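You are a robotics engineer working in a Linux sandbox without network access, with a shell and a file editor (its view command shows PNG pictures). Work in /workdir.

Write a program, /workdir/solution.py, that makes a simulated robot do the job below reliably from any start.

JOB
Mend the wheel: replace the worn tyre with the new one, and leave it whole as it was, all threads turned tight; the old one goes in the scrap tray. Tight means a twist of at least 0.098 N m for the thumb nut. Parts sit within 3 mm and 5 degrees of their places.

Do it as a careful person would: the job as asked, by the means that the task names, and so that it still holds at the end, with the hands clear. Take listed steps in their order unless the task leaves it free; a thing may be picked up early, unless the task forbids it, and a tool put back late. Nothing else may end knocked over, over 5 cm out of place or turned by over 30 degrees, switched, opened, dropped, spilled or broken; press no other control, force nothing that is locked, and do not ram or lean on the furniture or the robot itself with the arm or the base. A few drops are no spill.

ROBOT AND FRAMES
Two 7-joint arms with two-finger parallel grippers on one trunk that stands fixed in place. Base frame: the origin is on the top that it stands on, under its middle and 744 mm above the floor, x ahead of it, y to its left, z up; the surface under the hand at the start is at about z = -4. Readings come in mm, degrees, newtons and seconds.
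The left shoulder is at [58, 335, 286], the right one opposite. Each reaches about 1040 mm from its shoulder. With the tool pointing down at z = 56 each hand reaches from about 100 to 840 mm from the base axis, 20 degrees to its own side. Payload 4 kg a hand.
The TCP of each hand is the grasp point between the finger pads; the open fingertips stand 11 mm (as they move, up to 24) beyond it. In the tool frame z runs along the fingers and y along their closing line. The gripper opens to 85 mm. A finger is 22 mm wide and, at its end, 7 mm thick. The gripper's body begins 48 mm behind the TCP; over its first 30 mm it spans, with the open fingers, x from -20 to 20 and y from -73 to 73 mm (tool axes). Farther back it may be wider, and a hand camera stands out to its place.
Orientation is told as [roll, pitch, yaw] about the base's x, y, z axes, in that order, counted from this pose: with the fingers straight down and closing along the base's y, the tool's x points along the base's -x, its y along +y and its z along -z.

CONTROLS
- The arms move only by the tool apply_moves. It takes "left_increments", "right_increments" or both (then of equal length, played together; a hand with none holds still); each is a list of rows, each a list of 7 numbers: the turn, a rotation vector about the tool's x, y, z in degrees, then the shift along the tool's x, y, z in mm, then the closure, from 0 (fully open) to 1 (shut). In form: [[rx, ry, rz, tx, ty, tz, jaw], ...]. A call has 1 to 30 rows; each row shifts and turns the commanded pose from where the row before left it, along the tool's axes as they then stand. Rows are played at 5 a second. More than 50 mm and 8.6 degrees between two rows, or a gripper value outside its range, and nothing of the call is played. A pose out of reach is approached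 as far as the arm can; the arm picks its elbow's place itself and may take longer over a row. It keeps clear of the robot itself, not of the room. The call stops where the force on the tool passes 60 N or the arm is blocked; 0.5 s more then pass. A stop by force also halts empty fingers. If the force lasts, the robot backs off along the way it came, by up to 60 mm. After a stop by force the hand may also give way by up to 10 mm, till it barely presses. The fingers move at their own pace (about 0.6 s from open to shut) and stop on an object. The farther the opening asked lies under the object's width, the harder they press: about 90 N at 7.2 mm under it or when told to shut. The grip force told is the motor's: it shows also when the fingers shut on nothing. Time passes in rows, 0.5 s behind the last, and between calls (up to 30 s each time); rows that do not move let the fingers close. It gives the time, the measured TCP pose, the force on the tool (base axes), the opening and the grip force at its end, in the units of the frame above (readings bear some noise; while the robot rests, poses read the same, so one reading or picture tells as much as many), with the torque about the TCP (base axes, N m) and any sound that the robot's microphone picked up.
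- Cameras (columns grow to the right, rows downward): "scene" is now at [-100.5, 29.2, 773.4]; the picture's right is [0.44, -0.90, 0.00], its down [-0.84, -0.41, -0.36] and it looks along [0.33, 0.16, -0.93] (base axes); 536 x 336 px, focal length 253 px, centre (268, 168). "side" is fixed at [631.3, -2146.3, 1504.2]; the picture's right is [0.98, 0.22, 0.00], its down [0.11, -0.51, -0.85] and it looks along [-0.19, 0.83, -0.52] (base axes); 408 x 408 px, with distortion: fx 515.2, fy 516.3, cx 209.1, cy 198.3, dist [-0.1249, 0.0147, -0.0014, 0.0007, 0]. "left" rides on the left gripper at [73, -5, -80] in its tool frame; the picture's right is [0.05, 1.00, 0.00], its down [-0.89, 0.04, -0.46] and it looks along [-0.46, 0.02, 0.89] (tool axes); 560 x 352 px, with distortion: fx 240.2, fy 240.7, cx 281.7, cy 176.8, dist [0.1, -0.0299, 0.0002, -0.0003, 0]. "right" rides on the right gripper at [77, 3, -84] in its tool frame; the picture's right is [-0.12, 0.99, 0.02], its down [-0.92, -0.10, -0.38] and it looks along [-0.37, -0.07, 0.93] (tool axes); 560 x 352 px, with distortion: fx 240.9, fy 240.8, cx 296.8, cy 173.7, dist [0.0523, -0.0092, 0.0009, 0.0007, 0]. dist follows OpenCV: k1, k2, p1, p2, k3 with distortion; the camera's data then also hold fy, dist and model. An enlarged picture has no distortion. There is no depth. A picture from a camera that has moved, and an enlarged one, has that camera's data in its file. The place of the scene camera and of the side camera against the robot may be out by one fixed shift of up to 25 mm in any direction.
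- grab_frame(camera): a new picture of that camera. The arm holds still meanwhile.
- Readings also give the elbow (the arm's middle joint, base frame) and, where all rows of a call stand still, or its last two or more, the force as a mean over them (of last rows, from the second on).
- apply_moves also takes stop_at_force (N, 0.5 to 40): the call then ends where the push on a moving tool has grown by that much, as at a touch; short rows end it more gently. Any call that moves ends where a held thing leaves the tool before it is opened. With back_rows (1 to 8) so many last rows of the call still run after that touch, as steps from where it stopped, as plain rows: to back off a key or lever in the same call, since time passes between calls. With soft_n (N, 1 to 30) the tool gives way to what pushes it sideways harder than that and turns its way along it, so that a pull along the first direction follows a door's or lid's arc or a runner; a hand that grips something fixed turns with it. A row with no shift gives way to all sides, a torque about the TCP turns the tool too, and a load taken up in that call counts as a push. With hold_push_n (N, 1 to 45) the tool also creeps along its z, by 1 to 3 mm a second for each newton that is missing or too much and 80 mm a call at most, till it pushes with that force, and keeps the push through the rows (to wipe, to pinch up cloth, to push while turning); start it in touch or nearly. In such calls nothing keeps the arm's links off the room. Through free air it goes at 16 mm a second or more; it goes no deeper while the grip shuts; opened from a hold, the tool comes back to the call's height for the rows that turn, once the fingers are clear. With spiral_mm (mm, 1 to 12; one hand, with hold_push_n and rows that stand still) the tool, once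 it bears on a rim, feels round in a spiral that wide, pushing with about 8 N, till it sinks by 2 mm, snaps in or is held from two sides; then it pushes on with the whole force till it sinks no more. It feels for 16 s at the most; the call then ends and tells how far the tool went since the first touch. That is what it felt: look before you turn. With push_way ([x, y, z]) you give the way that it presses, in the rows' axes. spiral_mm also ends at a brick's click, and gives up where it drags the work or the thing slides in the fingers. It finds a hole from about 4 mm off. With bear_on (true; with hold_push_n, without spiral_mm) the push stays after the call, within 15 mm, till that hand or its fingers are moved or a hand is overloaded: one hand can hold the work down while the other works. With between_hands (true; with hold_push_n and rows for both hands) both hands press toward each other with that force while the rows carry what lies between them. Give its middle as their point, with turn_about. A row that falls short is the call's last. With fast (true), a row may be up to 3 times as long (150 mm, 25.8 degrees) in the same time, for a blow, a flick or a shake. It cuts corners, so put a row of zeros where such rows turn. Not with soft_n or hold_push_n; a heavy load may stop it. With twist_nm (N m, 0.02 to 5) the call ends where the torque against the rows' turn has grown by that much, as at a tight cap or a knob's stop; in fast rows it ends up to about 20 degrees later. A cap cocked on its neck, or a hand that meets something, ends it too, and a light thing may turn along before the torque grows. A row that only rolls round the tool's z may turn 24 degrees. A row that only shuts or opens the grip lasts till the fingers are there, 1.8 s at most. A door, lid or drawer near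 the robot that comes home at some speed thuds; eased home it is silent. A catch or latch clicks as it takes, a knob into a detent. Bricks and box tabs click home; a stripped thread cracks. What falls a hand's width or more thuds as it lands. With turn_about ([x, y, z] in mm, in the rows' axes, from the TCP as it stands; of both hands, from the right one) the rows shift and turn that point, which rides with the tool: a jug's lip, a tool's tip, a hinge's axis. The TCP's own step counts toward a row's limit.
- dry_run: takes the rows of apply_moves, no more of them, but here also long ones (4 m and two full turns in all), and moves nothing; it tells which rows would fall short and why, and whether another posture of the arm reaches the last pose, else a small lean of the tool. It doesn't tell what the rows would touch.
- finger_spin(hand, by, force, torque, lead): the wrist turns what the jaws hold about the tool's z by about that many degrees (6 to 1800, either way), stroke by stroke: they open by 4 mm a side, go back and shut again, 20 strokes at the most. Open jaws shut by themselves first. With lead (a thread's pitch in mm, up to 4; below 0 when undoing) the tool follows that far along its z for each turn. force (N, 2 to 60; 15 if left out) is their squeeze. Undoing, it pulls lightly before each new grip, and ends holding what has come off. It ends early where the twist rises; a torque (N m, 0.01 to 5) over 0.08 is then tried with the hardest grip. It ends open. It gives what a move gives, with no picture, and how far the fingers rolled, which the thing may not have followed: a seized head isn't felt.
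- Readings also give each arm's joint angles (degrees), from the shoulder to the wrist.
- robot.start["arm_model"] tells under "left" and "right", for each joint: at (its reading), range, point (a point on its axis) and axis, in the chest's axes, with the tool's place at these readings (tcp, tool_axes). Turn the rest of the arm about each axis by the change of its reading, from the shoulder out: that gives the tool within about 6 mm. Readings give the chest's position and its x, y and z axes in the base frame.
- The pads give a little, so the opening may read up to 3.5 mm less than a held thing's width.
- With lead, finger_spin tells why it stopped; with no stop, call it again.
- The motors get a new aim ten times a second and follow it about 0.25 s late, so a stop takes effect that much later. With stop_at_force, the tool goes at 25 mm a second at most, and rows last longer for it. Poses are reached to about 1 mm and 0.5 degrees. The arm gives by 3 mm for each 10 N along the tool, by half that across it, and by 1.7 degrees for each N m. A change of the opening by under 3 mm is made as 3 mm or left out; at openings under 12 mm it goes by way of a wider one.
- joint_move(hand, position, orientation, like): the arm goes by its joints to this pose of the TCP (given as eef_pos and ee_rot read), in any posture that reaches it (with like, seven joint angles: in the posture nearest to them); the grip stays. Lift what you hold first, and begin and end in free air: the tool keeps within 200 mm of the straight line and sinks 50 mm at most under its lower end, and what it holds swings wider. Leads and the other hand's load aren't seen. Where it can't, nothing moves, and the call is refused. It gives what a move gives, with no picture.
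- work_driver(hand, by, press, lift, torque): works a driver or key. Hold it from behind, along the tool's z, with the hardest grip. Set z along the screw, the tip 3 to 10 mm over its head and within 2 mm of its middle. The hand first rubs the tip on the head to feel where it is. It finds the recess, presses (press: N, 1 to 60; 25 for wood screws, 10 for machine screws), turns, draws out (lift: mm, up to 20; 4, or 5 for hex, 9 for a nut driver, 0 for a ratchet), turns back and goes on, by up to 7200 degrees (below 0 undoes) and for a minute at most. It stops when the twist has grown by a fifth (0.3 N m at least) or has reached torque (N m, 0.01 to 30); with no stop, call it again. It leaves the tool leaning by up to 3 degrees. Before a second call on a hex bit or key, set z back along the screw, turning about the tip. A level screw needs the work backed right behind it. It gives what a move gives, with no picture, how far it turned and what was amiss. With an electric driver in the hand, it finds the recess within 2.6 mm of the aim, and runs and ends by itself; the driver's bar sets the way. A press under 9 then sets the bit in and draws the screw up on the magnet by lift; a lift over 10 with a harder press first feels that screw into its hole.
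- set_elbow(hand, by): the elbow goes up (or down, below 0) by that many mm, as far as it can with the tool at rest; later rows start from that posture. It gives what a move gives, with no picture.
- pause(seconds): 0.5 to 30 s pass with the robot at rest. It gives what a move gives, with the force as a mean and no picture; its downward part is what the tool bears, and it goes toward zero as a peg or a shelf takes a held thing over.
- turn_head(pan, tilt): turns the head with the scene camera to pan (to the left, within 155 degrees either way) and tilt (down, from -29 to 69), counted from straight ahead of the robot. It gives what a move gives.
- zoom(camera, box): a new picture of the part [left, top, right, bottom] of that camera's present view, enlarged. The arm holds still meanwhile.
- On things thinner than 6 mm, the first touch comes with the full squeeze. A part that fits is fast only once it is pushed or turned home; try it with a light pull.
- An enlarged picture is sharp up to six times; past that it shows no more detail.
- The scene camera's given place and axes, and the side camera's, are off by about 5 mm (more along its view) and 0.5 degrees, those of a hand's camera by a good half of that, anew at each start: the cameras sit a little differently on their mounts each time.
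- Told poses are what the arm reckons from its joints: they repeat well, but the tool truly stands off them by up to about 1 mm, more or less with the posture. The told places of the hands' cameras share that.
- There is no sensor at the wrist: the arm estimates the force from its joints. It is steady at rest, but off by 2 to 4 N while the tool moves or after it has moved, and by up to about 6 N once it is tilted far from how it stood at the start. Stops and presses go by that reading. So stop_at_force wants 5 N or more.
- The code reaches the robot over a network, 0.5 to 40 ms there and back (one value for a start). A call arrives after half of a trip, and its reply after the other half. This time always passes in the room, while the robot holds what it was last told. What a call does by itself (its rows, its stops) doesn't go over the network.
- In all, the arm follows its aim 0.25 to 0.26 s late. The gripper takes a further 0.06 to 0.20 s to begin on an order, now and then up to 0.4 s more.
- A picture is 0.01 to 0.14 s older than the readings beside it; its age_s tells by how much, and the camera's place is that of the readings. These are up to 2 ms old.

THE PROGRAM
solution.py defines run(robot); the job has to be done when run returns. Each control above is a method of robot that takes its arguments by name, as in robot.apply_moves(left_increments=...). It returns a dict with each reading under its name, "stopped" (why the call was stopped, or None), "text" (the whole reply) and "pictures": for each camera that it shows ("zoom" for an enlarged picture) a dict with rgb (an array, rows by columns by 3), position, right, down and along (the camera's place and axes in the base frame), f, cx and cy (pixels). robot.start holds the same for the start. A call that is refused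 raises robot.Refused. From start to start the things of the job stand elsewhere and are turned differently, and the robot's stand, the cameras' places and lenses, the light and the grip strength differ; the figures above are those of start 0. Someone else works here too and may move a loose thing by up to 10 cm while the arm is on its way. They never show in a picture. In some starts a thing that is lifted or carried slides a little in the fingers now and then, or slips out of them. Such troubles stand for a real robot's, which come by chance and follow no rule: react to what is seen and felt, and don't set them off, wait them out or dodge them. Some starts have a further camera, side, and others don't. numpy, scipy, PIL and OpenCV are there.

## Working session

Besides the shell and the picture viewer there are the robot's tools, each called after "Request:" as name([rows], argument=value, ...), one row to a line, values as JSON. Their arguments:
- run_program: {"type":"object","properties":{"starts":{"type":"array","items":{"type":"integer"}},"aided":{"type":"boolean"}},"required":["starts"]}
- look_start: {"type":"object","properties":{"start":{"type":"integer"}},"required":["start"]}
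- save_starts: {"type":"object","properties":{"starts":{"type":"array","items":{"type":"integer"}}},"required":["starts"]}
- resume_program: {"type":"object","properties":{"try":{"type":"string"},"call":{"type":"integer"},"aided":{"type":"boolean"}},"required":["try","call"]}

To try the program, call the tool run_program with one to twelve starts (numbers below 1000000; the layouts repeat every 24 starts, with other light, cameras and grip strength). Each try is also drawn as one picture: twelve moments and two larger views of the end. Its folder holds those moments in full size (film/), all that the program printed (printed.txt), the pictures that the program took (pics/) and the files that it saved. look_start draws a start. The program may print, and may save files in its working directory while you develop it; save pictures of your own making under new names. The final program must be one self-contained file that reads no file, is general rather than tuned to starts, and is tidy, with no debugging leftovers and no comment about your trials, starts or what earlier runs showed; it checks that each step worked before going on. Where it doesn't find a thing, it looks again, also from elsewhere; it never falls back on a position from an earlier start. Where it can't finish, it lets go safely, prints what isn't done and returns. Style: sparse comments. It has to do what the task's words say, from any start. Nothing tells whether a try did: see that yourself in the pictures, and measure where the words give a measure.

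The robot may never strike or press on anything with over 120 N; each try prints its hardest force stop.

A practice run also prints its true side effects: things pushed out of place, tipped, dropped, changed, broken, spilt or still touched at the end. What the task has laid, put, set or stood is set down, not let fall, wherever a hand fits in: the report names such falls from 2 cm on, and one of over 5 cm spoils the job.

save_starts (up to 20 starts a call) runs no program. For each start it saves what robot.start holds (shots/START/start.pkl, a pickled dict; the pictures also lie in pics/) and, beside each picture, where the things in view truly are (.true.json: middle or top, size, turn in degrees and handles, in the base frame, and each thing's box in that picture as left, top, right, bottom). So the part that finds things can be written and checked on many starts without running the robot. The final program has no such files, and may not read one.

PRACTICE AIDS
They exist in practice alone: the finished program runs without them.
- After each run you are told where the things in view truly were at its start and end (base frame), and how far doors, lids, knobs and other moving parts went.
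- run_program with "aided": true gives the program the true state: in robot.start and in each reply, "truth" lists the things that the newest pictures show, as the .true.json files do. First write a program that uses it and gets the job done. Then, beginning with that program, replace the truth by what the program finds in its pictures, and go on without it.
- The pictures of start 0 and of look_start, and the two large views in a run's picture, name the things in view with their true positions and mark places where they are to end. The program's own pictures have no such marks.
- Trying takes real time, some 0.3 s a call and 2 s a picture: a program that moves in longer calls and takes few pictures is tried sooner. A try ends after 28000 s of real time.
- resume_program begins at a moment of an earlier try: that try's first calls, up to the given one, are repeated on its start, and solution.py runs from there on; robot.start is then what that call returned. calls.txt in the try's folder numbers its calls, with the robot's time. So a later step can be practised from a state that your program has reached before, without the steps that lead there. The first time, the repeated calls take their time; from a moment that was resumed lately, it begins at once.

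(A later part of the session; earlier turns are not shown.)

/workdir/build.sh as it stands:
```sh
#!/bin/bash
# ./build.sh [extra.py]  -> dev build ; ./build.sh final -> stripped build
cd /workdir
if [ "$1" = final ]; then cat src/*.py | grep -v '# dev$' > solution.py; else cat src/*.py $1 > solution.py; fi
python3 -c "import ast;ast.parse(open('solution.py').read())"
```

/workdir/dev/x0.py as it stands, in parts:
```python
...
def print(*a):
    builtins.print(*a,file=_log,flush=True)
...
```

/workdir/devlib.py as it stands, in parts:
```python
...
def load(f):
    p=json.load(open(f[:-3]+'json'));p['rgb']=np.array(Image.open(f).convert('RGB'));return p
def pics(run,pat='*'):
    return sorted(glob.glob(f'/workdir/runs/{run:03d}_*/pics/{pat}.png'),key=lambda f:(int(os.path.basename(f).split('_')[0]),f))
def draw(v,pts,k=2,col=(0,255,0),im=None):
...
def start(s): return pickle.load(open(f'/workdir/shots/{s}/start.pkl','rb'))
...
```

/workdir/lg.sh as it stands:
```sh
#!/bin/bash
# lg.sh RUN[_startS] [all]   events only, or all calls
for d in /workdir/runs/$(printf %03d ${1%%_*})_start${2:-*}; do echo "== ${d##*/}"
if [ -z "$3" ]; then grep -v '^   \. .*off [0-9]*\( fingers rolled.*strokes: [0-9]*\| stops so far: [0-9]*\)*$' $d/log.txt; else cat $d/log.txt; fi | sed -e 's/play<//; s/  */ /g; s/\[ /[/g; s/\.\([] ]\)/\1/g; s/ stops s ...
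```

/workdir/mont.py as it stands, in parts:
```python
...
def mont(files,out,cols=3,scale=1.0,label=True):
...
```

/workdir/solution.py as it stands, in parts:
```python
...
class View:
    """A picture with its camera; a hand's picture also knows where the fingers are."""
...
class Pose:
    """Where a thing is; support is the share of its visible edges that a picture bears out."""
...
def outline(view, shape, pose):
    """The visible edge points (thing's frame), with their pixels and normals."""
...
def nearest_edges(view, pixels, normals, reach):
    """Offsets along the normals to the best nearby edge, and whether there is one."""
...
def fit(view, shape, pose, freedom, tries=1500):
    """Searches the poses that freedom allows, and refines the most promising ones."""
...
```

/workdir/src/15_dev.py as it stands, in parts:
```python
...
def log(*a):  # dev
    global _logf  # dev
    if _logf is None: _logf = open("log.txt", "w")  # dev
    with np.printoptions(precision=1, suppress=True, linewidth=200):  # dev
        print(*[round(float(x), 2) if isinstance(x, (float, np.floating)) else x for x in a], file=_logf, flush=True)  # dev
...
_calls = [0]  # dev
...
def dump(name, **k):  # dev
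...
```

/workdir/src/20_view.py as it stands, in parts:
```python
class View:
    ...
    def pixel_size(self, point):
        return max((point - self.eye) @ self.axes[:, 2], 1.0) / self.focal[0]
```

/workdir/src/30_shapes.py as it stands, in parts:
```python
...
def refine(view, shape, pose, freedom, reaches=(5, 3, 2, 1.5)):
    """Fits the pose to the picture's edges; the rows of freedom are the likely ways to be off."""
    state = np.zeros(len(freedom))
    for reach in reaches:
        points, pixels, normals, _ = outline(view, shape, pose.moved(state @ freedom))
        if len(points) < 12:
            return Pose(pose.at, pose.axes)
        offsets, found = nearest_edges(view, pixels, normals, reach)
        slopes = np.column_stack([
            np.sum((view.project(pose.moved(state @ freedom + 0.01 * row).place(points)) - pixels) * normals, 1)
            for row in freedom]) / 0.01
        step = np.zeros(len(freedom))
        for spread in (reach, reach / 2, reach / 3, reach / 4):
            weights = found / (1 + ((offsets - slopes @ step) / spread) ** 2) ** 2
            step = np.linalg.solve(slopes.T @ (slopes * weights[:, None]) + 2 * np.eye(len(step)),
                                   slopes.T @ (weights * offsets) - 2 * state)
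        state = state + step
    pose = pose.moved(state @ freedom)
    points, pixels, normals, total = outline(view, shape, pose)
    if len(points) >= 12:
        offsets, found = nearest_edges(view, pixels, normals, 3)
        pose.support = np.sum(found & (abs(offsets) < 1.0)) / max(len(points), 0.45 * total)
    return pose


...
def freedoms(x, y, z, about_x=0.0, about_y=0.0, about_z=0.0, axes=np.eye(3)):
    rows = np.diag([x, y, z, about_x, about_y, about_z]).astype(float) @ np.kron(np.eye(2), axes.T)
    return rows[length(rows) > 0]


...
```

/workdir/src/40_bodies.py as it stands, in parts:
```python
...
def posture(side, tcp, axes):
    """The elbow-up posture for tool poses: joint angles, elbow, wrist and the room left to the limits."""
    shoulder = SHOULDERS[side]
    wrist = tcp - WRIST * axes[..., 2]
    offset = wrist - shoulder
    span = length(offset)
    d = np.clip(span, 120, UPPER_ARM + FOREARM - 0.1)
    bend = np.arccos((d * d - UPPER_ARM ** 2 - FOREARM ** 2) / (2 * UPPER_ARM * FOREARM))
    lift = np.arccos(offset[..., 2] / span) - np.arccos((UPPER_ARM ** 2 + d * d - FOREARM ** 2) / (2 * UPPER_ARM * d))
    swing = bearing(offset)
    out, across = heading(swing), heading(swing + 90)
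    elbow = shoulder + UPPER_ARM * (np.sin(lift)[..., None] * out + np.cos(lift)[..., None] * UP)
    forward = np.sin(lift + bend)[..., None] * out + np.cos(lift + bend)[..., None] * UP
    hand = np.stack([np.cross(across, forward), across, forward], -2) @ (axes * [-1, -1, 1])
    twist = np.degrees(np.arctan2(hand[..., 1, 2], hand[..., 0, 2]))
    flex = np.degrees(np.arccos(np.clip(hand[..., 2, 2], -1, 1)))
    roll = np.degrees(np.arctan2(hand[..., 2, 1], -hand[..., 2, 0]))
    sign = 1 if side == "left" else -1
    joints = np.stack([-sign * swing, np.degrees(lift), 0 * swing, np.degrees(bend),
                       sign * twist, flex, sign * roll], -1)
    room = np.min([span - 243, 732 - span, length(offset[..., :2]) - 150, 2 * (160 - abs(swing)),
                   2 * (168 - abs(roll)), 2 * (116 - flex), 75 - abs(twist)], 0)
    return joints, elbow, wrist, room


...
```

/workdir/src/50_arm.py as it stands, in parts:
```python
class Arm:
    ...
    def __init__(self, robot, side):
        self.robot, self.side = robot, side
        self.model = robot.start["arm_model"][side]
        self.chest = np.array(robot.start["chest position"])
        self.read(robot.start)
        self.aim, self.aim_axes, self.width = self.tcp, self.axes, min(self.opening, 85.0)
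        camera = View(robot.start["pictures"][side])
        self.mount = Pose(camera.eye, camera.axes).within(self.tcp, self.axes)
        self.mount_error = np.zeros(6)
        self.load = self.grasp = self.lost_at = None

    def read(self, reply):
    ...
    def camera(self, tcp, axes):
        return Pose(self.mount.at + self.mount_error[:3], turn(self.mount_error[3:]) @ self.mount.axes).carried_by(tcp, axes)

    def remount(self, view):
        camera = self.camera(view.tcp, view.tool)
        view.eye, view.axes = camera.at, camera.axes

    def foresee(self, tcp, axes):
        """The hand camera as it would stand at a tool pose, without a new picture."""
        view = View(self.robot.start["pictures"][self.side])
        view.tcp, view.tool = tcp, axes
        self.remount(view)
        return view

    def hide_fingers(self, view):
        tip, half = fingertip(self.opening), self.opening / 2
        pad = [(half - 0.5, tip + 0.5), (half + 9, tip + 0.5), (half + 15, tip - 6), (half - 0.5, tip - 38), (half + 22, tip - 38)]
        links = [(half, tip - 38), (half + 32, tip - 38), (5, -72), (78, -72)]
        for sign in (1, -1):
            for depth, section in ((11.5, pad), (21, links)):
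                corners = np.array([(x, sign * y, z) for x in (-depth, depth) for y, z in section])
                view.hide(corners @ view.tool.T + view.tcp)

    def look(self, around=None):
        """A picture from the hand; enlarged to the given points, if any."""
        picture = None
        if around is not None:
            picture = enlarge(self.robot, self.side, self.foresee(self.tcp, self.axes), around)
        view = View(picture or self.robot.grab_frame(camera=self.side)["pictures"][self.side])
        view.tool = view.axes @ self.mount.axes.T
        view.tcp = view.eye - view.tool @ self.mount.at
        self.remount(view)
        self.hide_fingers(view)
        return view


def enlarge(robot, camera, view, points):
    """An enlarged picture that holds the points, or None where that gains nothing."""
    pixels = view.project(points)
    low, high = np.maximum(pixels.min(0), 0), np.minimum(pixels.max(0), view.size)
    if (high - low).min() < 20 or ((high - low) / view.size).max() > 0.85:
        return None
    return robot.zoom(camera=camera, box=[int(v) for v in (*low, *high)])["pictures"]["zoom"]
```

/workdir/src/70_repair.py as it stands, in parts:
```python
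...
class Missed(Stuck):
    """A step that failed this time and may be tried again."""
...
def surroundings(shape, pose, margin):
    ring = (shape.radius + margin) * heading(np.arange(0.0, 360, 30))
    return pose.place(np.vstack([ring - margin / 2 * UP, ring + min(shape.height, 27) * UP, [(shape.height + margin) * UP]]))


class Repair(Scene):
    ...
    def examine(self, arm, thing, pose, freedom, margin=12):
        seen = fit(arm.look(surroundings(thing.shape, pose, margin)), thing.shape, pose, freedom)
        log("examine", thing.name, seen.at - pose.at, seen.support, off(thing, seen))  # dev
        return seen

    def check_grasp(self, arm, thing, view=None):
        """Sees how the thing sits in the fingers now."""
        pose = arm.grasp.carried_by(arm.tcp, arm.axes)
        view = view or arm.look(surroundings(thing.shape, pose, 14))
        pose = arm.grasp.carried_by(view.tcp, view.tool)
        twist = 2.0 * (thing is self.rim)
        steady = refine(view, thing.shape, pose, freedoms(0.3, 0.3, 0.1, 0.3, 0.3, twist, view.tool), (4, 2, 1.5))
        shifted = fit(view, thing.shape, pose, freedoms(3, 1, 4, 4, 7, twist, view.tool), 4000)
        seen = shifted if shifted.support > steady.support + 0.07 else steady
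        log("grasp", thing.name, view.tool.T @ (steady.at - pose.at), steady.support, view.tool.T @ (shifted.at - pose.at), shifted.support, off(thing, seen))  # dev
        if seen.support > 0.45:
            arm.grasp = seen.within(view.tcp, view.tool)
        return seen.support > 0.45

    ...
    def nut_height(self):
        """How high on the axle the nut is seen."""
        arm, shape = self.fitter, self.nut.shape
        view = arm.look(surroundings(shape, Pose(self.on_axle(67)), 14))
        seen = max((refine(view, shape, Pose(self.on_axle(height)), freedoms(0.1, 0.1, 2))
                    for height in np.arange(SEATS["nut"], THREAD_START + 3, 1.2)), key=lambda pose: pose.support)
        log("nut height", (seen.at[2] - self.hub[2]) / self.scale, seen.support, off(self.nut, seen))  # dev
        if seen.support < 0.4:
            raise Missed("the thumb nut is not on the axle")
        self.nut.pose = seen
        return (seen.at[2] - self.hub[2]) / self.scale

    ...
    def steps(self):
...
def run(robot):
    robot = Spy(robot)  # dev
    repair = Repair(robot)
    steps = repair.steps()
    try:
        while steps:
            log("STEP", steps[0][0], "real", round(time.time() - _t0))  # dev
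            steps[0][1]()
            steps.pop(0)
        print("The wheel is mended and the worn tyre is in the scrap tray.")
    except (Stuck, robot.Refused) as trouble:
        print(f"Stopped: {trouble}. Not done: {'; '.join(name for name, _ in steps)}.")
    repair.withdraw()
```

```bash
cd /workdir && python3 - <<'E'
s=open('src/40_bodies.py').read()
s=s.replace("75 - abs(twist)], 0)","75 - abs(twist), 4 * (np.degrees(lift) - 3)], 0)")
open('src/40_bodies.py','w').write(s)
s=open('src/70_repair.py').read()
s=s.replace('''        seen = fit(arm.look(surroundings(thing.shape, pose, margin)), thing.shape, pose, freedom)
''','''        view = arm.look(surroundings(thing.shape, pose, margin))
        seen = fit(view, thing.shape, pose, freedom)
        keep("examine", view, thing, pose, seen)  # dev
''').replace('''        if seen.support > 0.45:
            arm.grasp =''','''        keep("grasp", view, thing, pose, seen)  # dev
        if seen.support > 0.45:
            arm.grasp =''').replace('''        if seen.support < 0.4:
            raise Missed("the thumb''','''        keep("height", view, self.nut, self.nut.pose, seen)  # dev
        if seen.support < 0.4:
            raise Missed("the thumb''').replace('''            log("STEP", steps[0][0], "real", round(time.time() - _t0))  # dev
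''','''            log("STEP", steps[0][0], "call", _calls[0], "real", round(time.time() - _t0))  # dev
            save_state(repair, 13 - len(steps))  # dev
''').replace('''    steps = repair.steps()
''','''    steps = repair.steps()
    if "RESUME" in globals(): repair, steps = load_state(robot)  # dev
''')
open('src/70_repair.py','w').write(s)
E
cat >> src/15_dev.py <<'E'
def keep(what, view, thing, prior, seen):  # dev
    dump(what + "_" + thing.name, view=view, shape=thing.shape.__dict__, prior=prior, seen=seen, truth=dict(_truth))  # dev
def flat(o, memo):  # dev
    if isinstance(o, Spy): return ("@robot",)  # dev
    if type(o).__name__ in ("Repair", "Arm", "Thing", "Shape", "Pose", "View", "Bench", "Block", "Drum"):  # dev
        if id(o) in memo: return ("@ref", id(o))  # dev
        memo.add(id(o)); d = dict(o.__dict__)  # dev
        if isinstance(o, View): d.update(rgb=o.rgb.astype(np.uint8), blurred={})  # dev
        if isinstance(o, Arm): d.update(reply=None)  # dev
        return ("@obj", id(o), type(o).__name__, {k: flat(v, memo) for k, v in d.items()})  # dev
    if isinstance(o, (list, set)): return ("@" + type(o).__name__, [flat(v, memo) for v in o])  # dev
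    return o  # dev
def unflat(o, memo, robot):  # dev
    if not (isinstance(o, tuple) and o and isinstance(o[0], str) and o[0][0] == "@"): return o  # dev
    if o[0] == "@robot": return robot  # dev
    if o[0] == "@ref": return memo[o[1]]  # dev
    if o[0] != "@obj": return (list if o[0] == "@list" else set)(unflat(v, memo, robot) for v in o[1])  # dev
    x = memo[o[1]] = object.__new__(globals()[o[2]])  # dev
    x.__dict__.update({k: unflat(v, memo, robot) for k, v in o[3].items()})  # dev
    if o[2] == "View": x.rgb = x.rgb.astype(np.float32)  # dev
    return x  # dev
def save_state(repair, k):  # dev
    import gzip  # dev
    with gzip.open(f"state{k:02d}.pkl.gz", "wb", 1) as f: pickle.dump((k, _calls[0], flat(repair, set())), f)  # dev
def load_state(robot, path=None):  # dev
    import gzip, base64  # dev
    k, _calls[0], o = pickle.loads(gzip.decompress(open(path, "rb").read() if path else base64.b64decode(RESUME)))  # dev
    repair = unflat(o, {}, robot)  # dev
    return repair, repair.steps()[k:]  # dev
E
cat > resume.sh <<'E'
#!/bin/bash
# resume.sh RUN_startS STEP : builds a solution.py that goes on from that step; prints the call number
cd /workdir; f=runs/$1/state$(printf %02d $2).pkl.gz
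echo "RESUME = '$(base64 -w0 $f)'" > /tmp/resume.py; ./build.sh /tmp/resume.py
python3 -c "import gzip,pickle;print('call',pickle.load(gzip.open('$f'))[1])"
E
chmod +x resume.sh
cat >> devlib.py <<'E'
def undump(f):
    d=pickle.load(open(f,'rb'))
    for k,v in d.items():
        if isinstance(v,tuple) and v[0] in('View','Pose'):
            o=object.__new__(globals()[v[0]]);o.__dict__.update(v[1]);d[k]=o
            if v[0]=='View': o.rgb=cv2.imdecode(o.rgb,1).astype(np.float32);o.open=cv2.imdecode(o.open,0)
    if 'shape' in d: o=object.__new__(Shape);o.__dict__.update(d['shape']);d['shape']=o
    return d
def overlay(v,sh,p,label=''):
    im=v.rgb.astype(np.uint8).copy();im[v.open==0]//=2
    pts,px,n,_=outline(v,sh,p)
    if len(pts):
        o,f=nearest_edges(v,px,n,3)
        for u,ok in zip(px,f&(abs(o)<1)): cv2.circle(im,tuple(np.round(u).astype(int).tolist()),1,(0,255,0) if ok else (255,0,255),-1)
    cv2.putText(im,f'{label} {p.support:.2f}',(4,16),0,.5,(255,255,0),1);return Image.fromarray(im)
E
cat > show.py <<'E'
from devlib import *
fs=[f for a in sys.argv[3:] for f in sorted(glob.glob('/workdir/runs/'+a))]
ims=[]
for f in fs:
    d=undump(f);ims.append(overlay(d['view'],d['shape'],d['seen'],f[14:-4].replace('_start','/')))
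mont(ims,'m.png',int(sys.argv[1]),float(sys.argv[2]))
E
python3 - <<'E'
s=open('/workdir/src/50_arm.py').read()
s=s.replace('''        camera = View(robot.start["pictures"][side])
        self.mount = Pose(camera.eye, camera.axes)''','''        self.lens = View(robot.start["pictures"][side])
        self.mount = Pose(self.lens.eye, self.lens.axes)''')
a=s.index('    def foresee');b=s.index('    def hide_fingers')
s=s[:a]+s[b:]
s=s.replace('''            picture = enlarge(self.robot, self.side, self.foresee(self.tcp, self.axes), around)''','''            self.lens.tcp, self.lens.tool = self.tcp, self.axes
            self.remount(self.lens)
            picture = enlarge(self.robot, self.side, self.lens, around)''')
open('/workdir/src/50_arm.py','w').write(s)
E
ls runs/016_start2/pics/*.png | tail -9 | xargs python3 mont.py m.png 3 0.8; df -h /workdir | tail -1
```

```text
/dev/vda        252G  1.7G   80G   3% /
```

View /workdir/m.png

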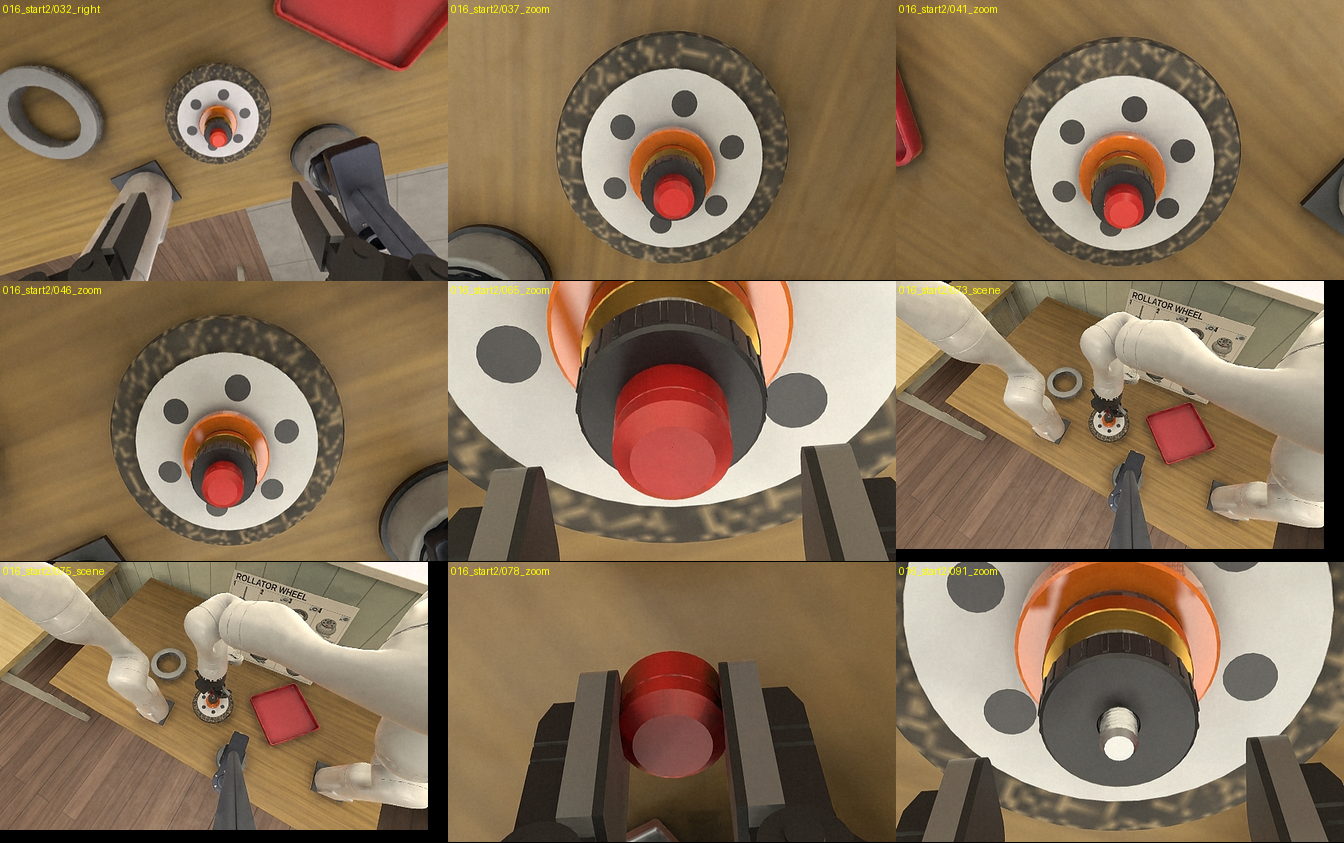

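```bash
cd /workdir && python3 - <<'E'
s=open('src/50_arm.py').read()
s=s.replace('''    low, high = np.maximum(pixels.min(0), 0), np.minimum(pixels.max(0), view.size)
''','''    middle, half = (pixels.min(0) + pixels.max(0)) / 2, np.maximum(np.ptp(pixels, axis=0), 0.45 * view.size) / 2
    low, high = np.maximum(middle - half, 0), np.minimum(middle + half, view.size)
''')
open('src/50_arm.py','w').write(s)
s=open('src/30_shapes.py').read()
s=s.replace('''        pose.support = np.sum(found & (abs(offsets) < 1.0)) / max''','''        close = abs(offsets) < max(1.0, 0.3 / view.pixel_size(pose.at))
        pose.support = np.sum(found & close) / max''')
open('src/30_shapes.py','w').write(s)
s=open('src/70_repair.py').read()
s=s.replace("freedoms(0.1, 0.1, 2))","freedoms(0.5, 0.5, 2))")
open('src/70_repair.py','w').write(s)
E
./build.sh; tail -3 runs/016_start2/calls.txt | cut -c1-150
```

```text
79 118.5 s apply_moves
80 120.6 s set_elbow
81 121.3 s apply_moves
```

Request:
run_program(starts=[2,0,13,17], aided=true)

```text
start 2: the program ran to its end; ended at 1056 s after 558 calls; force stops 0; side effects: none; picture: runs/017_start2/film.png
truly, at the start (base frame, mm): new tyre middle [259.0, 380.0, 7.0], turned -27.0 degrees; outer rim middle [155.0, 135.0, 59.0], turned -96.0 degrees; reflector ring middle [155.0, 135.0, 64.0], turned -96.0 degrees; flanged bush middle [155.0, 135.0, 74.0], turned -96.0 degrees; thumb nut middle [155.0, 135.0, 96.0], turned -96.0 degrees; axle cap middle [155.0, 135.0, 110.0], turned -96.0 degrees; worn tyre middle [155.0, 135.0, 41.0], turned -96.0 degrees; scrap tray top [235.0, -122.0, -1.0], turned -139.0 degrees; wheel leaflet middle [506.0, 16.0, 130.0], turned -92.0 degrees; scrap tray middle [235.0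, -122.0, 7.0], turned -139.0 degrees
truly, at the end (base frame, mm): new tyre middle [155.0, 135.0, 41.0], turned -27.0 degrees; outer rim middle [155.0, 135.0, 59.0], turned -96.0 degrees; reflector ring middle [154.0, 134.0, 64.0], turned -96.0 degrees; flanged bush middle [155.0, 135.0, 74.0], turned -96.0 degrees; axle spacer middle [155.0, 136.0, 86.0], turned -93.0 degrees; thumb nut middle [155.0, 135.0, 96.0], turned -66.0 degrees; axle cap middle [155.0, 135.0, 110.0], turned -96.0 degrees; worn tyre middle [235.0, -122.0, 11.0], turned -64.0 degrees; scrap tray top [235.0, -122.0, -1.0], turned -139.0 degrees; oil can middle [495.0, -450.0, 81.0], turned -156.0 degrees
The wheel is mended and the worn tyre is in the scrap tray.

start 0: the program ran to its end; ended at 519 s after 211 calls; force stops 0; side effects: none; picture: runs/017_start0/film.png
truly, at the start (base frame, mm): new tyre middle [65.0, 522.0, 9.0], turned -50.0 degrees; outer rim middle [121.0, 184.0, 57.0], turned -84.0 degrees; reflector ring middle [121.0, 184.0, 62.0], turned -84.0 degrees; thumb nut middle [121.0, 184.0, 93.0], turned 150.0 degrees; axle cap middle [121.0, 184.0, 105.0], turned -84.0 degrees; worn tyre middle [121.0, 184.0, 40.0], turned -84.0 degrees; scrap tray top [220.0, -165.0, 0.0], turned -101.0 degrees; wheel leaflet middle [360.0, 220.0, 125.0], turned -104.0 degrees; scrap tray middle [220.0, -165.0, 8.0], turned -101.0 degrees
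truly, at the end (base frame, mm): inner rim middle [121.0, 185.0, 31.0], turned -84.0 degrees; new tyre middle [65.0, 522.0, 9.0], turned -50.0 degrees; outer rim middle [199.0, 317.0, 11.0], turned -62.0 degrees; reflector ring middle [199.0, 317.0, 16.0], turned -62.0 degrees; flanged bush middle [199.0, 317.0, 25.0], turned -62.0 degrees; axle spacer middle [2.0, 121.0, 0.0], turned 132.0 degrees; thumb nut middle [0.0, 209.0, 2.0], turned 167.0 degrees; axle cap middle [164.0, 47.0, 3.0], turned 58.0 degrees; worn tyre middle [451.0, -98.0, 9.0], turned -81.0 degrees; scrap tray top [220.0, -165.0, 0.0], turned -101.0 degrees; oil can middle [532.0, -323.0, 89.0], turned -86.0 degrees; scrap tray middle [220.0, -165.0, 8.0], turned -101.0 degrees
Stopped: the right arm found no way to its work. Not done: put the worn tyre in the scrap tray; fit the new tyre; refit the outer rim; refit the spacer; refit the thumb nut; tighten the thumb nut; refit the axle cap; press the axle cap home.

start 13: the program ran to its end; ended at 902 s after 450 calls; force stops 0; side effects: none; picture: runs/017_start13/film.png
truly, at the start (base frame, mm): new tyre middle [149.0, 158.0, 12.0], turned 23.0 degrees; outer rim middle [171.0, -48.0, 60.0], turned -83.0 degrees; reflector ring middle [171.0, -48.0, 65.0], turned -83.0 degrees; flanged bush middle [171.0, -48.0, 75.0], turned -83.0 degrees; thumb nut middle [171.0, -48.0, 96.0], turned -83.0 degrees; axle cap middle [171.0, -48.0, 109.0], turned -83.0 degrees; worn tyre middle [171.0, -48.0, 44.0], turned -83.0 degrees; scrap tray top [269.0, -346.0, 3.0], turned -29.0 degrees; wheel leaflet middle [509.0, 59.0, 143.0], turned -80.0 degrees; oil can middle [577.0, -487.0, 98.0], turned -78.0 degrees;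 scrap tray middle [269.0, -346.0, 11.0], turned -29.0 degrees
truly, at the end (base frame, mm): new tyre middle [172.0, -48.0, 44.0], turned 23.0 degrees; outer rim middle [171.0, -48.0, 60.0], turned -83.0 degrees; reflector ring middle [171.0, -48.0, 65.0], turned -83.0 degrees; flanged bush middle [171.0, -48.0, 75.0], turned -83.0 degrees; axle spacer middle [172.0, -47.0, 86.0], turned -83.0 degrees; thumb nut middle [171.0, -48.0, 96.0], turned -53.0 degrees; axle cap middle [171.0, -48.0, 109.0], turned -72.0 degrees; worn tyre middle [267.0, -350.0, 15.0], turned -83.0 degrees; scrap tray top [269.0, -346.0, 3.0], turned -29.0 degrees; oil can middle [577.0, -487.0, 98.0], turned -78.0 degrees; scrap tray middle [269.0, -346.0, 11.0], turned -29.0 degrees
The wheel is mended and the worn tyre is in the scrap tray.

start 17: the program ran to its end; ended at 1566 s after 454 calls; force stops 0; side effects: none; picture: runs/017_start17/film.png
truly, at the start (base frame, mm): new tyre middle [167.0, 109.0, 11.0], turned 79.0 degrees; outer rim middle [66.0, -181.0, 62.0], turned -95.0 degrees; reflector ring middle [66.0, -181.0, 68.0], turned -95.0 degrees; thumb nut middle [66.0, -181.0, 100.0], turned 70.0 degrees; axle cap middle [66.0, -181.0, 113.0], turned -95.0 degrees; worn tyre middle [66.0, -181.0, 45.0], turned -95.0 degrees; oil can middle [432.0, -680.0, 94.0], turned -80.0 degrees; wheel leaflet middle [406.0, -225.0, 136.0], turned -87.0 degrees; scrap tray middle [108.0, -566.0, 11.0], turned -137.0 degrees
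truly, at the end (base frame, mm): new tyre middle [167.0, 109.0, 11.0], turned 79.0 degrees; outer rim middle [66.0, -181.0, 62.0], turned -95.0 degrees; reflector ring middle [66.0, -181.0, 68.0], turned -95.0 degrees; flanged bush middle [66.0, -181.0, 77.0], turned -95.0 degrees; axle spacer middle [66.0, -181.0, 89.0], turned -95.0 degrees; thumb nut middle [66.0, -181.0, 106.0], turned -38.0 degrees; axle cap middle [180.0, -247.0, 6.0], turned -148.0 degrees; worn tyre middle [66.0, -181.0, 45.0], turned -95.0 degrees; scrap tray top [108.0, -566.0, 2.0], turned -137.0 degrees; oil can middle [432.0, -680.0, 94.0], turned -80.0 degrees; scrap tray middle [108.0, -566.0, 11.0], turned -137.0 degrees
Stopped: the thumb nut does not come undone. Not done: undo the thumb nut; take off the spacer; take off the outer rim; put the worn tyre in the scrap tray; fit the new tyre; refit the outer rim; refit the spacer; refit the thumb nut; tighten the thumb nut; refit the axle cap; press the axle cap home.
```

```bash
cd /workdir && ./lg.sh 17 2 | grep -v "^route\|^wheel\|raise_elbow" | tail -n +12 | cut -c1-170; echo; grep "spin" runs/017_start2/log.txt | awk 'NR<4||(NR>24&&NR<36)' | sed 's/  */ /g' | cut -c1-200
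```

```text
spot new tyre [258.2 384 -6 ] 0.99 -
spot scrap tray [230.8 -119.3 -6 ] 0.98 -
chart [154.5 134.8 27.7] [222 486 642 642] [array([536., -13]), array([498., -480])]
STEP pull off the axle cap call 50 real 72
hold axle cap right 0.0 [0 0 26.8]
examine axle cap [0.2 0.7 0 ] 0.86 ERR[-0.4 0.5 -0.6] tilt 0.0/0
  58 r 95.8 move<draw_off [154.7 135.8 153.5] 115 F [-1.9 0.1 1.8] op 19.6 45.9 q [86 32 12 94 -8 55 -137] off 24 heard: pop
grasp axle cap [-0.2 -0.3 -0 ] 0.95 [-0.4 -0.3 0.1] 0.97 ERR[-0.7 -0.9 0.1] tilt 0.5/0
  68 r 108.0 move<lower [214.2 248.5 21.3] -125 F [-0.2 -3.7 1.3] op 19.6 46.2 q [68 57 -15 71 16 54 -31] off 52 @9: TOUCH
  69 r 109.5 move<lower [214.2 248.6 21.3] -125 F [-0.1 -2.6 1.1] op 19.6 45.5 q [68 57 -15 71 16 54 -31] off 52 @5: TOUCH
set down axle cap [-0.4 0.2 0.4]
STEP undo the thumb nut call 72 real 102
nut height 63.69 0.77 ERR[-0.9 0.2 0.8] tilt 0.0/0
  133 r 408.7 call<spin_nut<undo_nut [154.5 134.6 129.1] -40 F [-2.1 -0.1 0 ] op 33.7 77.6 q [56 39 -37 95 28 55 38] off 111 fingers rolled: -120.0 strokes: 2 stopped: it
grasp thumb nut [-0.5 -0.3 -0 ] 0.87 [-1.2 -0.4 0.7] 0.87 ERR[-0.8 -1 -0.6] tilt 0.4/0
  145 r 421.2 move<lower [287.1 69.4 19 ] -70 F [-2.6 0 1.3] op 33.7 40.4 q [53 44 -10 103 13 34 38] off 41 @9: TOUCH
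  146 r 422.6 move<lower [286.6 69.4 19 ] -70 F [-1.5 -1.4 1.2] op 33.7 40.8 q [54 44 -10 103 13 34 38] off 41 @4: TOUCH
set down thumb nut [0 0 0.1]
STEP take off the spacer call 149 real 384
hold spacer right 0.0 [0 0 25.1]
examine spacer [0.2 -0.4 -0.3] 0.72 ERR[-0.3 -0.6 -0.6] tilt 0.0/0
grasp spacer [0.2 -0.1 0 ] 0.68 [-1.5 -0.4 1.9] 0.73 ERR[0.2 -1 -0.7] tilt 0.2/0
  172 r 449.5 move<lower [34.9 195.3 19.7] -25 F [-1.9 -0.9 0.2] op 24.4 37.6 q [85 50 -13 89 15 43 51] off 51 @9: TOUCH
  173 r 451.1 move<lower [34.9 195.2 19.7] -25 F [-3.2 -0.2 1 ] op 24.4 37.4 q [85 50 -13 89 15 43 51] off 51 @5: TOUCH
set down spacer [0.1 0.4 0.2]
STEP take off the outer rim call 176 real 413
hold outer rim right 0.0 [0 0 53]
examine outer rim [0.3 -0.2 -0.1] 0.92 ERR[-0.2 -0.4 -0.9] tilt 0.0/0
grasp outer rim [0.5 -0 0 ] 0.47 [-0.1 -0.3 1.5] 0.87 ERR[-0.7 -0 -0.1] tilt 0.1/0
  194 r 476.9 move<lower [322.4 194.7 49 ] -25 F [-2.4 -0.1 -0.7] op 33.2 37.1 q [56 53 -14 74 14 55 83] off 48 @9: TOUCH
  195 r 478.5 move<lower [322.6 195.1 49 ] -25 F [-2.2 0.1 -1.4] op 33.2 36.8 q [56 53 -14 73 14 55 82] off 48 @5: TOUCH
set down outer rim [0.1 0.1 0.1]
STEP put the worn tyre in the scrap tray call 198 real 457
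hold worn tyre right 0.0 [0 -62.5 36.2]
examine worn tyre [-0.7 -0.4 -0.5] 0.69 ERR[-1.2 -0.6 -1 ] tilt 0.0/0
spot scrap tray [235.1 -120.4 -6 ] 0.84 ERR[0.1 1.6 -0.5] tilt 0.0/0
grasp worn tyre [-0.2 0.1 0 ] 0.68 [-0.1 -0.4 0.9] 0.8 ERR[-0.7 -0.6 -1.1] tilt 0.8/0
  218 r 509.7 move<lower [252.8 -63 34.2] -17 F [-0.4 -0.7 -1.7] op 26.0 46.2 q [46 33 -11 128 18 20 91] off 38 @9: TOUCH
  219 r 511.0 move<lower [252.7 -62.9 33.9] -17 F [-1.5 -1.2 1.1] op 26.0 46.0 q [47 33 -10 128 18 20 90] off 37 @4: TOUCH
set down worn tyre [0.3 0.1 -1 ]
examine worn tyre [0.2 0.5 -1.2] 0.89 ERR[-0.2 -0.7 -1.4] tilt 0.2/0
STEP fit the new tyre call 224 real 492
spot new tyre [259.1 380.5 -6 ] 0.97 ERR[0.1 0.5 -0.1] tilt 0.0/0
hold new tyre right 0.0 [0 -62.5 36.2]
examine new tyre [-0.5 -0.1 -0.5] 0.64 ERR[-0.4 0.4 -0.7] tilt 0.0/0
grasp new tyre [0 0.2 0 ] 0.52 [-0.1 -0.4 1.3] 0.8 ERR[-0.5 0.4 -1.8] tilt 0.5/0
hub [0.3 0.2 0.8] 0.56
mount new tyre [-0.2 0.3 -1.7]
examine new tyre [0.5 0.6 -1.4] 0.95 ERR[-0.1 0.4 -1.9] tilt 0.3/0
STEP refit the outer rim call 251 real 528
spot outer rim [322.2 194.4 -6 ] 0.82 ERR[-0.8 -0.6 -0.5] tilt 0.0/0
hold outer rim right 0.0 [0 0 53]
examine outer rim [0.6 -0.1 0.3] 0.9 ERR[-0.2 -0.7 -0.3] tilt 0.0/0
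grasp outer rim [0.2 -0.3 0 ] 0.91 [0.2 -0.4 0 ] 0.92 ERR[0.5 -0.5 0.1] tilt 0.2/0
mount outer rim [0.1 -0.5 0.1]
examine outer rim [-0 -0 0] 0.9 ERR[-0.5 -0.3 -0.9] tilt 0.1/0
STEP refit the spacer call 280 real 571
spot spacer [35.5 194.6 -6 ] 0.89 ERR[0.5 -1.4 -1 ] tilt 0.0/0
hold spacer right 0.0 [0 0 25.1]
examine spacer [-1.1 0.1 -0 ] 0.76 ERR[-0.6 -1.2 -1.1] tilt 0.0/0
grasp spacer [-0.2 -0.1 -0 ] 0.62 [-2.1 -0.3 2 ] 0.71 ERR[0.6 -2.5 -2.4] tilt 1.6/0
mount spacer [0 0.8 26 ]
grasp spacer [0 -0.1 -0 ] 0.73 [0.5 -0.1 -0.5] 0.71 ERR[0.2 -2.1 -2.8] tilt 0.0/2
  310 r 610.7 move<lower [155 136.3 134.7] -70 F [-3.1 -2 0.9] op 24.0 38.3 q [70 33 -10 96 5 50 28] off 33 @7: TOUCH
mount spacer [0.2 0.7 25.9]
grasp spacer [0 -0 -0] 0.72 [0.6 -0 -0.7] 0.71 ERR[-0.4 -2.7 -3 ] tilt 0.0/2
  318 r 617.7 move<lower [154.8 136.1 134.8] -70 F [0.2 -1.5 0.6] op 24.0 38.1 q [71 33 -10 96 6 50 27] off 33 @7: TOUCH
mount spacer [0 0.4 26 ]
grasp spacer [-0 -0 -0] 0.71 [0.3 -0.1 -0.4] 0.71 ERR[0.5 -2 -2.4] tilt 0.0/1
mount spacer [-0.2 0.5 25.9]
TROUBLE the spacer does not go onto the axle
grasp spacer [-0 0.1 -0 ] 0.68 [-0.3 0 0.2] 0.76 ERR[-2.9 -1.3 -2.6] tilt 1.2/2
set down spacer [-0.2 0.3 -1.9]
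spot spacer [287.5 160.3 -6 ] 0.89 ERR[-1.5 -0.7 -1 ] tilt 0.0/0
hold spacer right 0.0 [0 0 25.1]
examine spacer [0.2 -0.2 -0.1] 0.78 ERR[-1.3 -0.9 -1.1] tilt 0.0/0
grasp spacer [0.3 -0.1 0 ] 0.6 [-1.2 -0.3 1.8] 0.71 ERR[-0.2 -2.3 -2.3] tilt 1.8/0
  360 r 659.5 move<lower [155 135.7 134.4] -70 F [-2.4 -1.8 2.7] op 24.0 38.7 q [70 34 -11 95 6 51 27] off 36 @7: TOUCH
mount spacer [-0.3 0.4 26.2]
grasp spacer [0 -0 0] 0.69 [-0.2 0 0.2] 0.71 ERR[0.2 -2.4 -2.4] tilt 0.0/2
  369 r 667.7 move<lower [155.8 135.2 133.5] -70 F [-2.4 -0.7 1.2] op 24.0 37.9 q [69 34 -12 96 6 51 27] off 37 @7: TOUCH
mount spacer [0.6 0.3 25.6]
grasp spacer [-0 0 -0] 0.69 [-0.1 0.1 0.1] 0.72 ERR[0.5 -2.1 -1.8] tilt 0.0/2
mount spacer [0.1 -0.4 25.5]
grasp spacer [0 -0 -0] 0.7 [-0.1 0.1 0.1] 0.72 ERR[-0.4 -1.9 -1.8] tilt 0.0/2
mount spacer [0.1 -0.9 25 ]
TROUBLE the spacer does not go onto the axle
grasp spacer [0 -0 0] 0.63 [-0.5 -0 0.5] 0.73 ERR[-2.2 -1.9 -2.9] tilt 0.5/1
set down spacer [0.9 1 -2 ]
spot spacer [288.7 160.1 -6 ] 0.85 ERR[-1.3 -0.9 -1 ] tilt 0.0/0
hold spacer right 0.0 [0 0 25.1]
examine spacer [-0.1 0.5 -0.1] 0.8 ERR[-1.4 -0.4 -1.1] tilt 0.0/0
grasp spacer [0.1 -0.1 0 ] 0.67 [-1.2 -0.4 1.4] 0.67 ERR[0.2 -0.5 -0.4] tilt 0.6/0
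mount spacer [0 0.1 -0.3]
examine spacer [0.2 -0.4 -1 ] 0.74 ERR[-0.3 -1.6 -1.4] tilt 0.2/0
STEP refit the thumb nut call 420 real 726
spot thumb nut [286.6 68.6 -6 ] 0.94 ERR[-0.4 -1.4 -0.5] tilt 0.0/0
hold thumb nut right 0.0 [0 0 25]
examine thumb nut [0.1 -0.1 -0.1] 0.74 ERR[-0.3 -1.5 -0.6] tilt 0.0/0
grasp thumb nut [0.2 -0.3 0 ] 0.85 [-0.4 -0.3 0.9] 0.86 ERR[-0.6 -0.9 -0.2] tilt 0.0/0
  442 r 738.2 move<lower [155.2 134.7 133.5] -70 F [-2.5 -0.5 1.8] op 33.7 45.9 q [71 34 -11 95 8 52 25] off 35 @7: TOUCH
mount thumb nut [0.1 0.2 9.5]
grasp thumb nut [0 -0 0] 0.88 [-0.6 -0 0.8] 0.87 ERR[-0.6 -0.9 -0.1] tilt 0.0/0
mount thumb nut [0.1 -0.5 0 ]
examine thumb nut [-0 -1.2 -0.4] 0.77 ERR[-0.5 -1.3 -0.5] tilt 1.4/0
STEP tighten the thumb nut call 454 real 757
nut height 71.49 0.77 ERR[-0.5 -0.7 0.6] tilt 0.0/0
  510 r 997.7 call<spin_nut<tighten_nut [154.7 135.3 115.8] -110 F [-2.5 1.2 1 ] op 49.3 0.0 q [67 36 -17 96 13 50 -20] off 54 fingers rolled: 61.0 strokes: 3 stopped: th
nut height 64.0 0.75 ERR[-0.7 -0.2 1.1] tilt 0.0/0
STEP refit the axle cap call 513 real 981
spot axle cap [214.2 248.1 -6 ] 0.99 ERR[-0.8 -0.9 -0.6] tilt 0.0/0
hold axle cap right 0.0 [0 0 26.8]
examine axle cap [-0.1 0.6 0 ] 0.98 ERR[-0.8 -0.2 -0.6] tilt 0.0/0
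grasp axle cap [0.2 -0.3 0 ] 0.92 [0.3 -0.4 0 ] 0.94 ERR[-0.3 0.1 -0 ] tilt 0.0/0
mount axle cap [0.2 1.2 -2.7]
examine axle cap [-0.1 -0.2 -2.1] 0.85 ERR[-0.6 -0.4 -0.1] tilt 0.7/0
STEP press the axle cap home call 538 real 1006
  546 r 1034.8 move<lower [154.5 135.6 142 ] 115 F [-2.8 -0.1 2.9] op 0.0 67.3 q [90 33 18 96 -11 53 -133] off 40 @16: TOUCH
  547 r 1036.3 move<lower [154.5 135.7 142 ] 115 F [-2.6 0.2 1.9] op 0.0 68.0 q [90 33 18 96 -11 53 -133] off 39 @5: TOUCH
  550 r 1041.2 move<touch_cap [155.4 135.6 140.7] 115 F [-3.9 -9.9 37.7] op 0.0 67.9 q [90 33 17 96 -12 53 -133] off 40 heard: snap
cap proud 0.0

 . 73 r 113.2 play<jaws<spin_nut [214.1 248.4 51.3] -125 F [ 0.1 -1. 0.3] op 46.0 0.1 q [ 67 55 -15 70 15 57 -30] off 52
 . 78 r 128.2 call<spin_nut<undo_nut [154.8 135.3 116.6] -40 F [-0.3 0.5 -0.6] op 47.3 0.1 q [ 54 42 -40 95 31 56 35] off 126 fingers rolled: -120.0 strokes: 2
 . 80 r 132.6 play<settle<spin_nut [154. 134.1 116.9] -160 F [ 0.4 -1.3 1.6] op 47.3 0.0 q [ 73 34 -8 97 6 48 -63] off 27
 . 113 r 297.0 play<settle<spin_nut [154.1 134.1 120.7] -160 F [-0.7 -1.9 0.3] op 48.8 0.1 q [ 75 34 -5 96 3 50 -61] off 19
 . 114 r 297.7 play<settle<spin_nut [154.1 134.4 122.1] -160 F [-1.6 0.2 1.1] op 48.8 0.0 q [ 75 34 -5 96 3 50 -61] off 19
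 . 115 r 307.9 call<spin_nut<undo_nut [154.9 134.8 122.5] -40 F [-0.5 -0.1 -0.1] op 47.3 0.1 q [ 56 40 -37 95 28 55 38] off 112 fingers rolled: -120.0 strokes: 2
 . 117 r 312.3 play<settle<spin_nut [154.4 135.9 121.9] -160 F [-1.4 0.4 0.7] op 47.3 0.1 q [ 75 34 -4 96 3 50 -61] off 18
 . 118 r 313.0 play<settle<spin_nut [154.9 134.6 121.9] -160 F [-1.1 1.5 0.9] op 47.3 0.0 q [ 75 34 -4 96 3 50 -61] off 18
 . 119 r 323.5 call<spin_nut<undo_nut [154.5 135.1 122.4] -40 F [-0.4 2.1 2.4] op 49.3 0.1 q [ 55 40 -37 95 28 55 38] off 113 fingers rolled: -120.0 strokes: 2
 . 121 r 328.1 play<settle<spin_nut [154.8 134.6 122.3] -160 F [-1.9 0.8 0.3] op 49.3 0.0 q [ 75 34 -4 96 3 50 -61] off 18
 . 122 r 339.1 call<spin_nut<undo_nut [154.2 134.5 122.6] -40 F [-2.2 -2.4 1.3] op 48.8 0.0 q [ 56 39 -36 96 28 53 37] off 111 fingers rolled: -120.0 strokes: 2
 . 124 r 353.3 call<spin_nut<undo_nut [154.5 134.4 122.8] -40 F [-2.7 -0.5 0.2] op 47.3 0.1 q [ 56 39 -36 96 28 54 37] off 111 fingers rolled: -120.0 strokes: 2
 . 126 r 367.5 call<spin_nut<undo_nut [154.1 134.9 123.1] -40 F [-1.1 0. 0.7] op 49.3 0.0 q [ 56 40 -36 95 28 54 37] off 111 fingers rolled: -120.0 strokes: 2
 . 128 r 381.8 call<spin_nut<undo_nut [154.5 134.8 123.7] -40 F [-1.9 -2.3 1.9] op 48.8 0.0 q [ 56 39 -36 95 28 54 38] off 111 fingers rolled: -120.0 strokes: 2
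```

```bash
cd /workdir && ./lg.sh 17 0 | sed -n '/STEP put the worn/,$p' | cut -c1-200;  ./lg.sh 17 17 | sed -n '/STEP undo/,$p' | cut -c1-250 | head -20; grep "spin" runs/017_start17/log.txt | awk 'NR<8||NR%40==0' | sed 's/  */ /g' | cut -c1-200
```

```text
STEP put the worn tyre in the scrap tray call 183 real 449
hold worn tyre right 0.0 [0 -58.6 35.5]
route right [199 316 138 -110 0] [109 127 138 -192 0] [109 127 138 -192 0]
  187 r 477.1 call<raise_elbow<drive [108.6 126.7 137.4] 168 F [-1.1 -0.4 -0.2] op 38.0 0.1 q [103 33 29 99 -19 53 -79] off 69 right OOR: row 1
examine worn tyre [-0.4 -0.6 -0.5] 0.45 ERR[-0.2 -0.4 -0.8] tilt 0.0/0
route right none [271.5 -143.5 116.9] 287.88 0.0
route right [109 127 357 168 0] [439 -155 357 168 0] [439 -155 60 168 0]
  200 r 503.4 call<raise_elbow<drive [439.2 -155.3 60.9] 168 F [-1.8 1.1 -1 ] op 24.4 77.4 q [35 35 16 112 -16 35 -22] off 40 right OOR: row 1
grasp worn tyre [-0 -0.1 0 ] 0.34 [-0.4 -0.2 2.7] 0.69 ERR[0 -0.1 -2.4] tilt 1.2/1
  204 r 507.9 move<lower [439.3 -155.6 32.8] 168 F [-2.7 0.4 1.6] op 24.4 76.7 q [34 39 14 111 -18 32 -20] off 38 @8: TOUCH
  205 r 509.1 move<lower [439.2 -155.7 32.8] 168 F [-1.6 0.9 0.4] op 24.4 77.5 q [34 39 14 111 -18 32 -20] off 38 @3: TOUCH
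set down worn tyre [-0.7 -0.3 -1.7]
route right [440 -156 341 168 -1] [440 -330 341 180 -1] [440 -330 341 180 0]
STEP undo the thumb nut call 70 real 88
route left [180 -247 148 175 0] [135 -195 148 165 0] [66 -181 148 145 0] [66 -181 148 145 0]
nut height 63.39 0.62 ERR[-0.7 -0.3 -0.1] tilt 0.0/0
nut height 68.49 0.74 ERR[-0.7 -0.4 -1 ] tilt 0.0/0
route left [65 -182 148 -115 0] [66 -181 148 -215 0] [66 -181 148 -215 0]
nut height 69.1 0.73 ERR[-0.5 -0.1 -0.4] tilt 0.0/0
nut height 68.22 0.75 ERR[-0.5 -0.4 -1.3] tilt 0.0/0
route left [66 -181 148 -115 0] [66 -181 148 -215 0] [66 -181 148 -215 0]
nut height 68.51 0.69 ERR[-0.5 0.1 -1 ] tilt 0.0/0
nut height 68.39 0.73 ERR[-0.7 -0.3 -1.1] tilt 0.0/0
route left [65 -181 148 -115 0] [66 -181 148 -215 0] [66 -181 148 -215 0]
nut height 68.52 0.7 ERR[-0.5 0.1 -1 ] tilt 0.0/0
nut height 68.33 0.72 ERR[-0.4 -0.6 -1.2] tilt 0.0/0
route left [66 -181 147 -115 0] [440 330 147 -180 0] [440 330 342 -180 0]
 . 71 l 98.0 play<jaws<spin_nut [ 179.6 -246.5 54. ] 175 F [-1.3 -0.2 1.3] op 46.5 0.0 q [ 78 52 -2 73 4 55 -76] off 14
 . 77 l 111.2 call<spin_nut<undo_nut [ 65.5 -181.1 119.7] -115 F [-2.1 -0.7 2.5] op 48.1 0.0 q [ 99 38 16 89 -12 54 -144] off 38 fingers rolled: -100.0 strokes: 2
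 . 79 l 122.0 call<spin_nut<undo_nut [ 65.5 -181.5 120.6] -115 F [1.6 1.6 0.2] op 47.1 0.1 q [ 99 39 16 89 -12 55 -145] off 40 fingers rolled: -100.0 strokes: 2
 . 81 l 132.7 call<spin_nut<undo_nut [ 65.6 -181.2 121.1] -115 F [-0.4 -0.2 2. ] op 48.8 0.0 q [ 99 38 16 89 -12 54 -144] off 40 fingers rolled: -100.0 strokes: 2
 . 83 l 143.4 call<spin_nut<undo_nut [ 65.4 -181.2 120.2] -115 F [ 0. -0.7 0.9] op 50.4 0.1 q [ 99 38 17 89 -13 54 -144] off 40 fingers rolled: -100.0 strokes: 2
 . 85 l 147.2 play<settle<spin_nut [ 65.7 -181.5 120.9] 145 F [0.2 0.3 0.4] op 50.4 0.2 q [ 83 39 -10 88 8 54 -60] off 34
 . 86 l 154.8 call<spin_nut<undo_nut [ 65.4 -181.2 121.3] -115 F [0.7 1.1 2. ] op 48.8 0.0 q [ 100 38 17 89 -13 54 -144] off 41 fingers rolled: -100.0 strokes: 2
 . 142 l 402.2 play<settle<spin_nut [ 64.9 -181.1 126.9] 145 F [ 0. -0.4 1. ] op 48.8 0.0 q [ 84 38 -9 88 7 55 -60] off 30
 . 205 l 622.3 call<spin_nut<undo_nut [ 65.5 -181.8 127.4] -115 F [ 0.2 -0.1 0.5] op 47.1 0.1 q [ 100 38 18 88 -13 56 -144] off 43 fingers rolled: -100.0 strokes: 2
 . 270 l 854.8 call<spin_nut<undo_nut [ 65.3 -181.4 124.9] -115 F [-0.5 1.4 2.7] op 48.3 0.0 q [ 101 38 18 89 -14 55 -143] off 45 fingers rolled: -100.0 strokes: 2
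 . 333 l 1106.0 play<settle<spin_nut [ 65.9 -180.8 126.3] 145 F [ 0.1 -2.4 1.9] op 47.6 0.1 q [ 84 38 -9 88 7 55 -60] off 30
 . 400 l 1365.8 call<spin_nut<undo_nut [ 65.8 -181.3 127.3] -115 F [ 0.7 -0.1 1.2] op 48.8 0.1 q [ 100 38 18 89 -13 55 -143] off 43 fingers rolled: -100.0 strokes: 2
```

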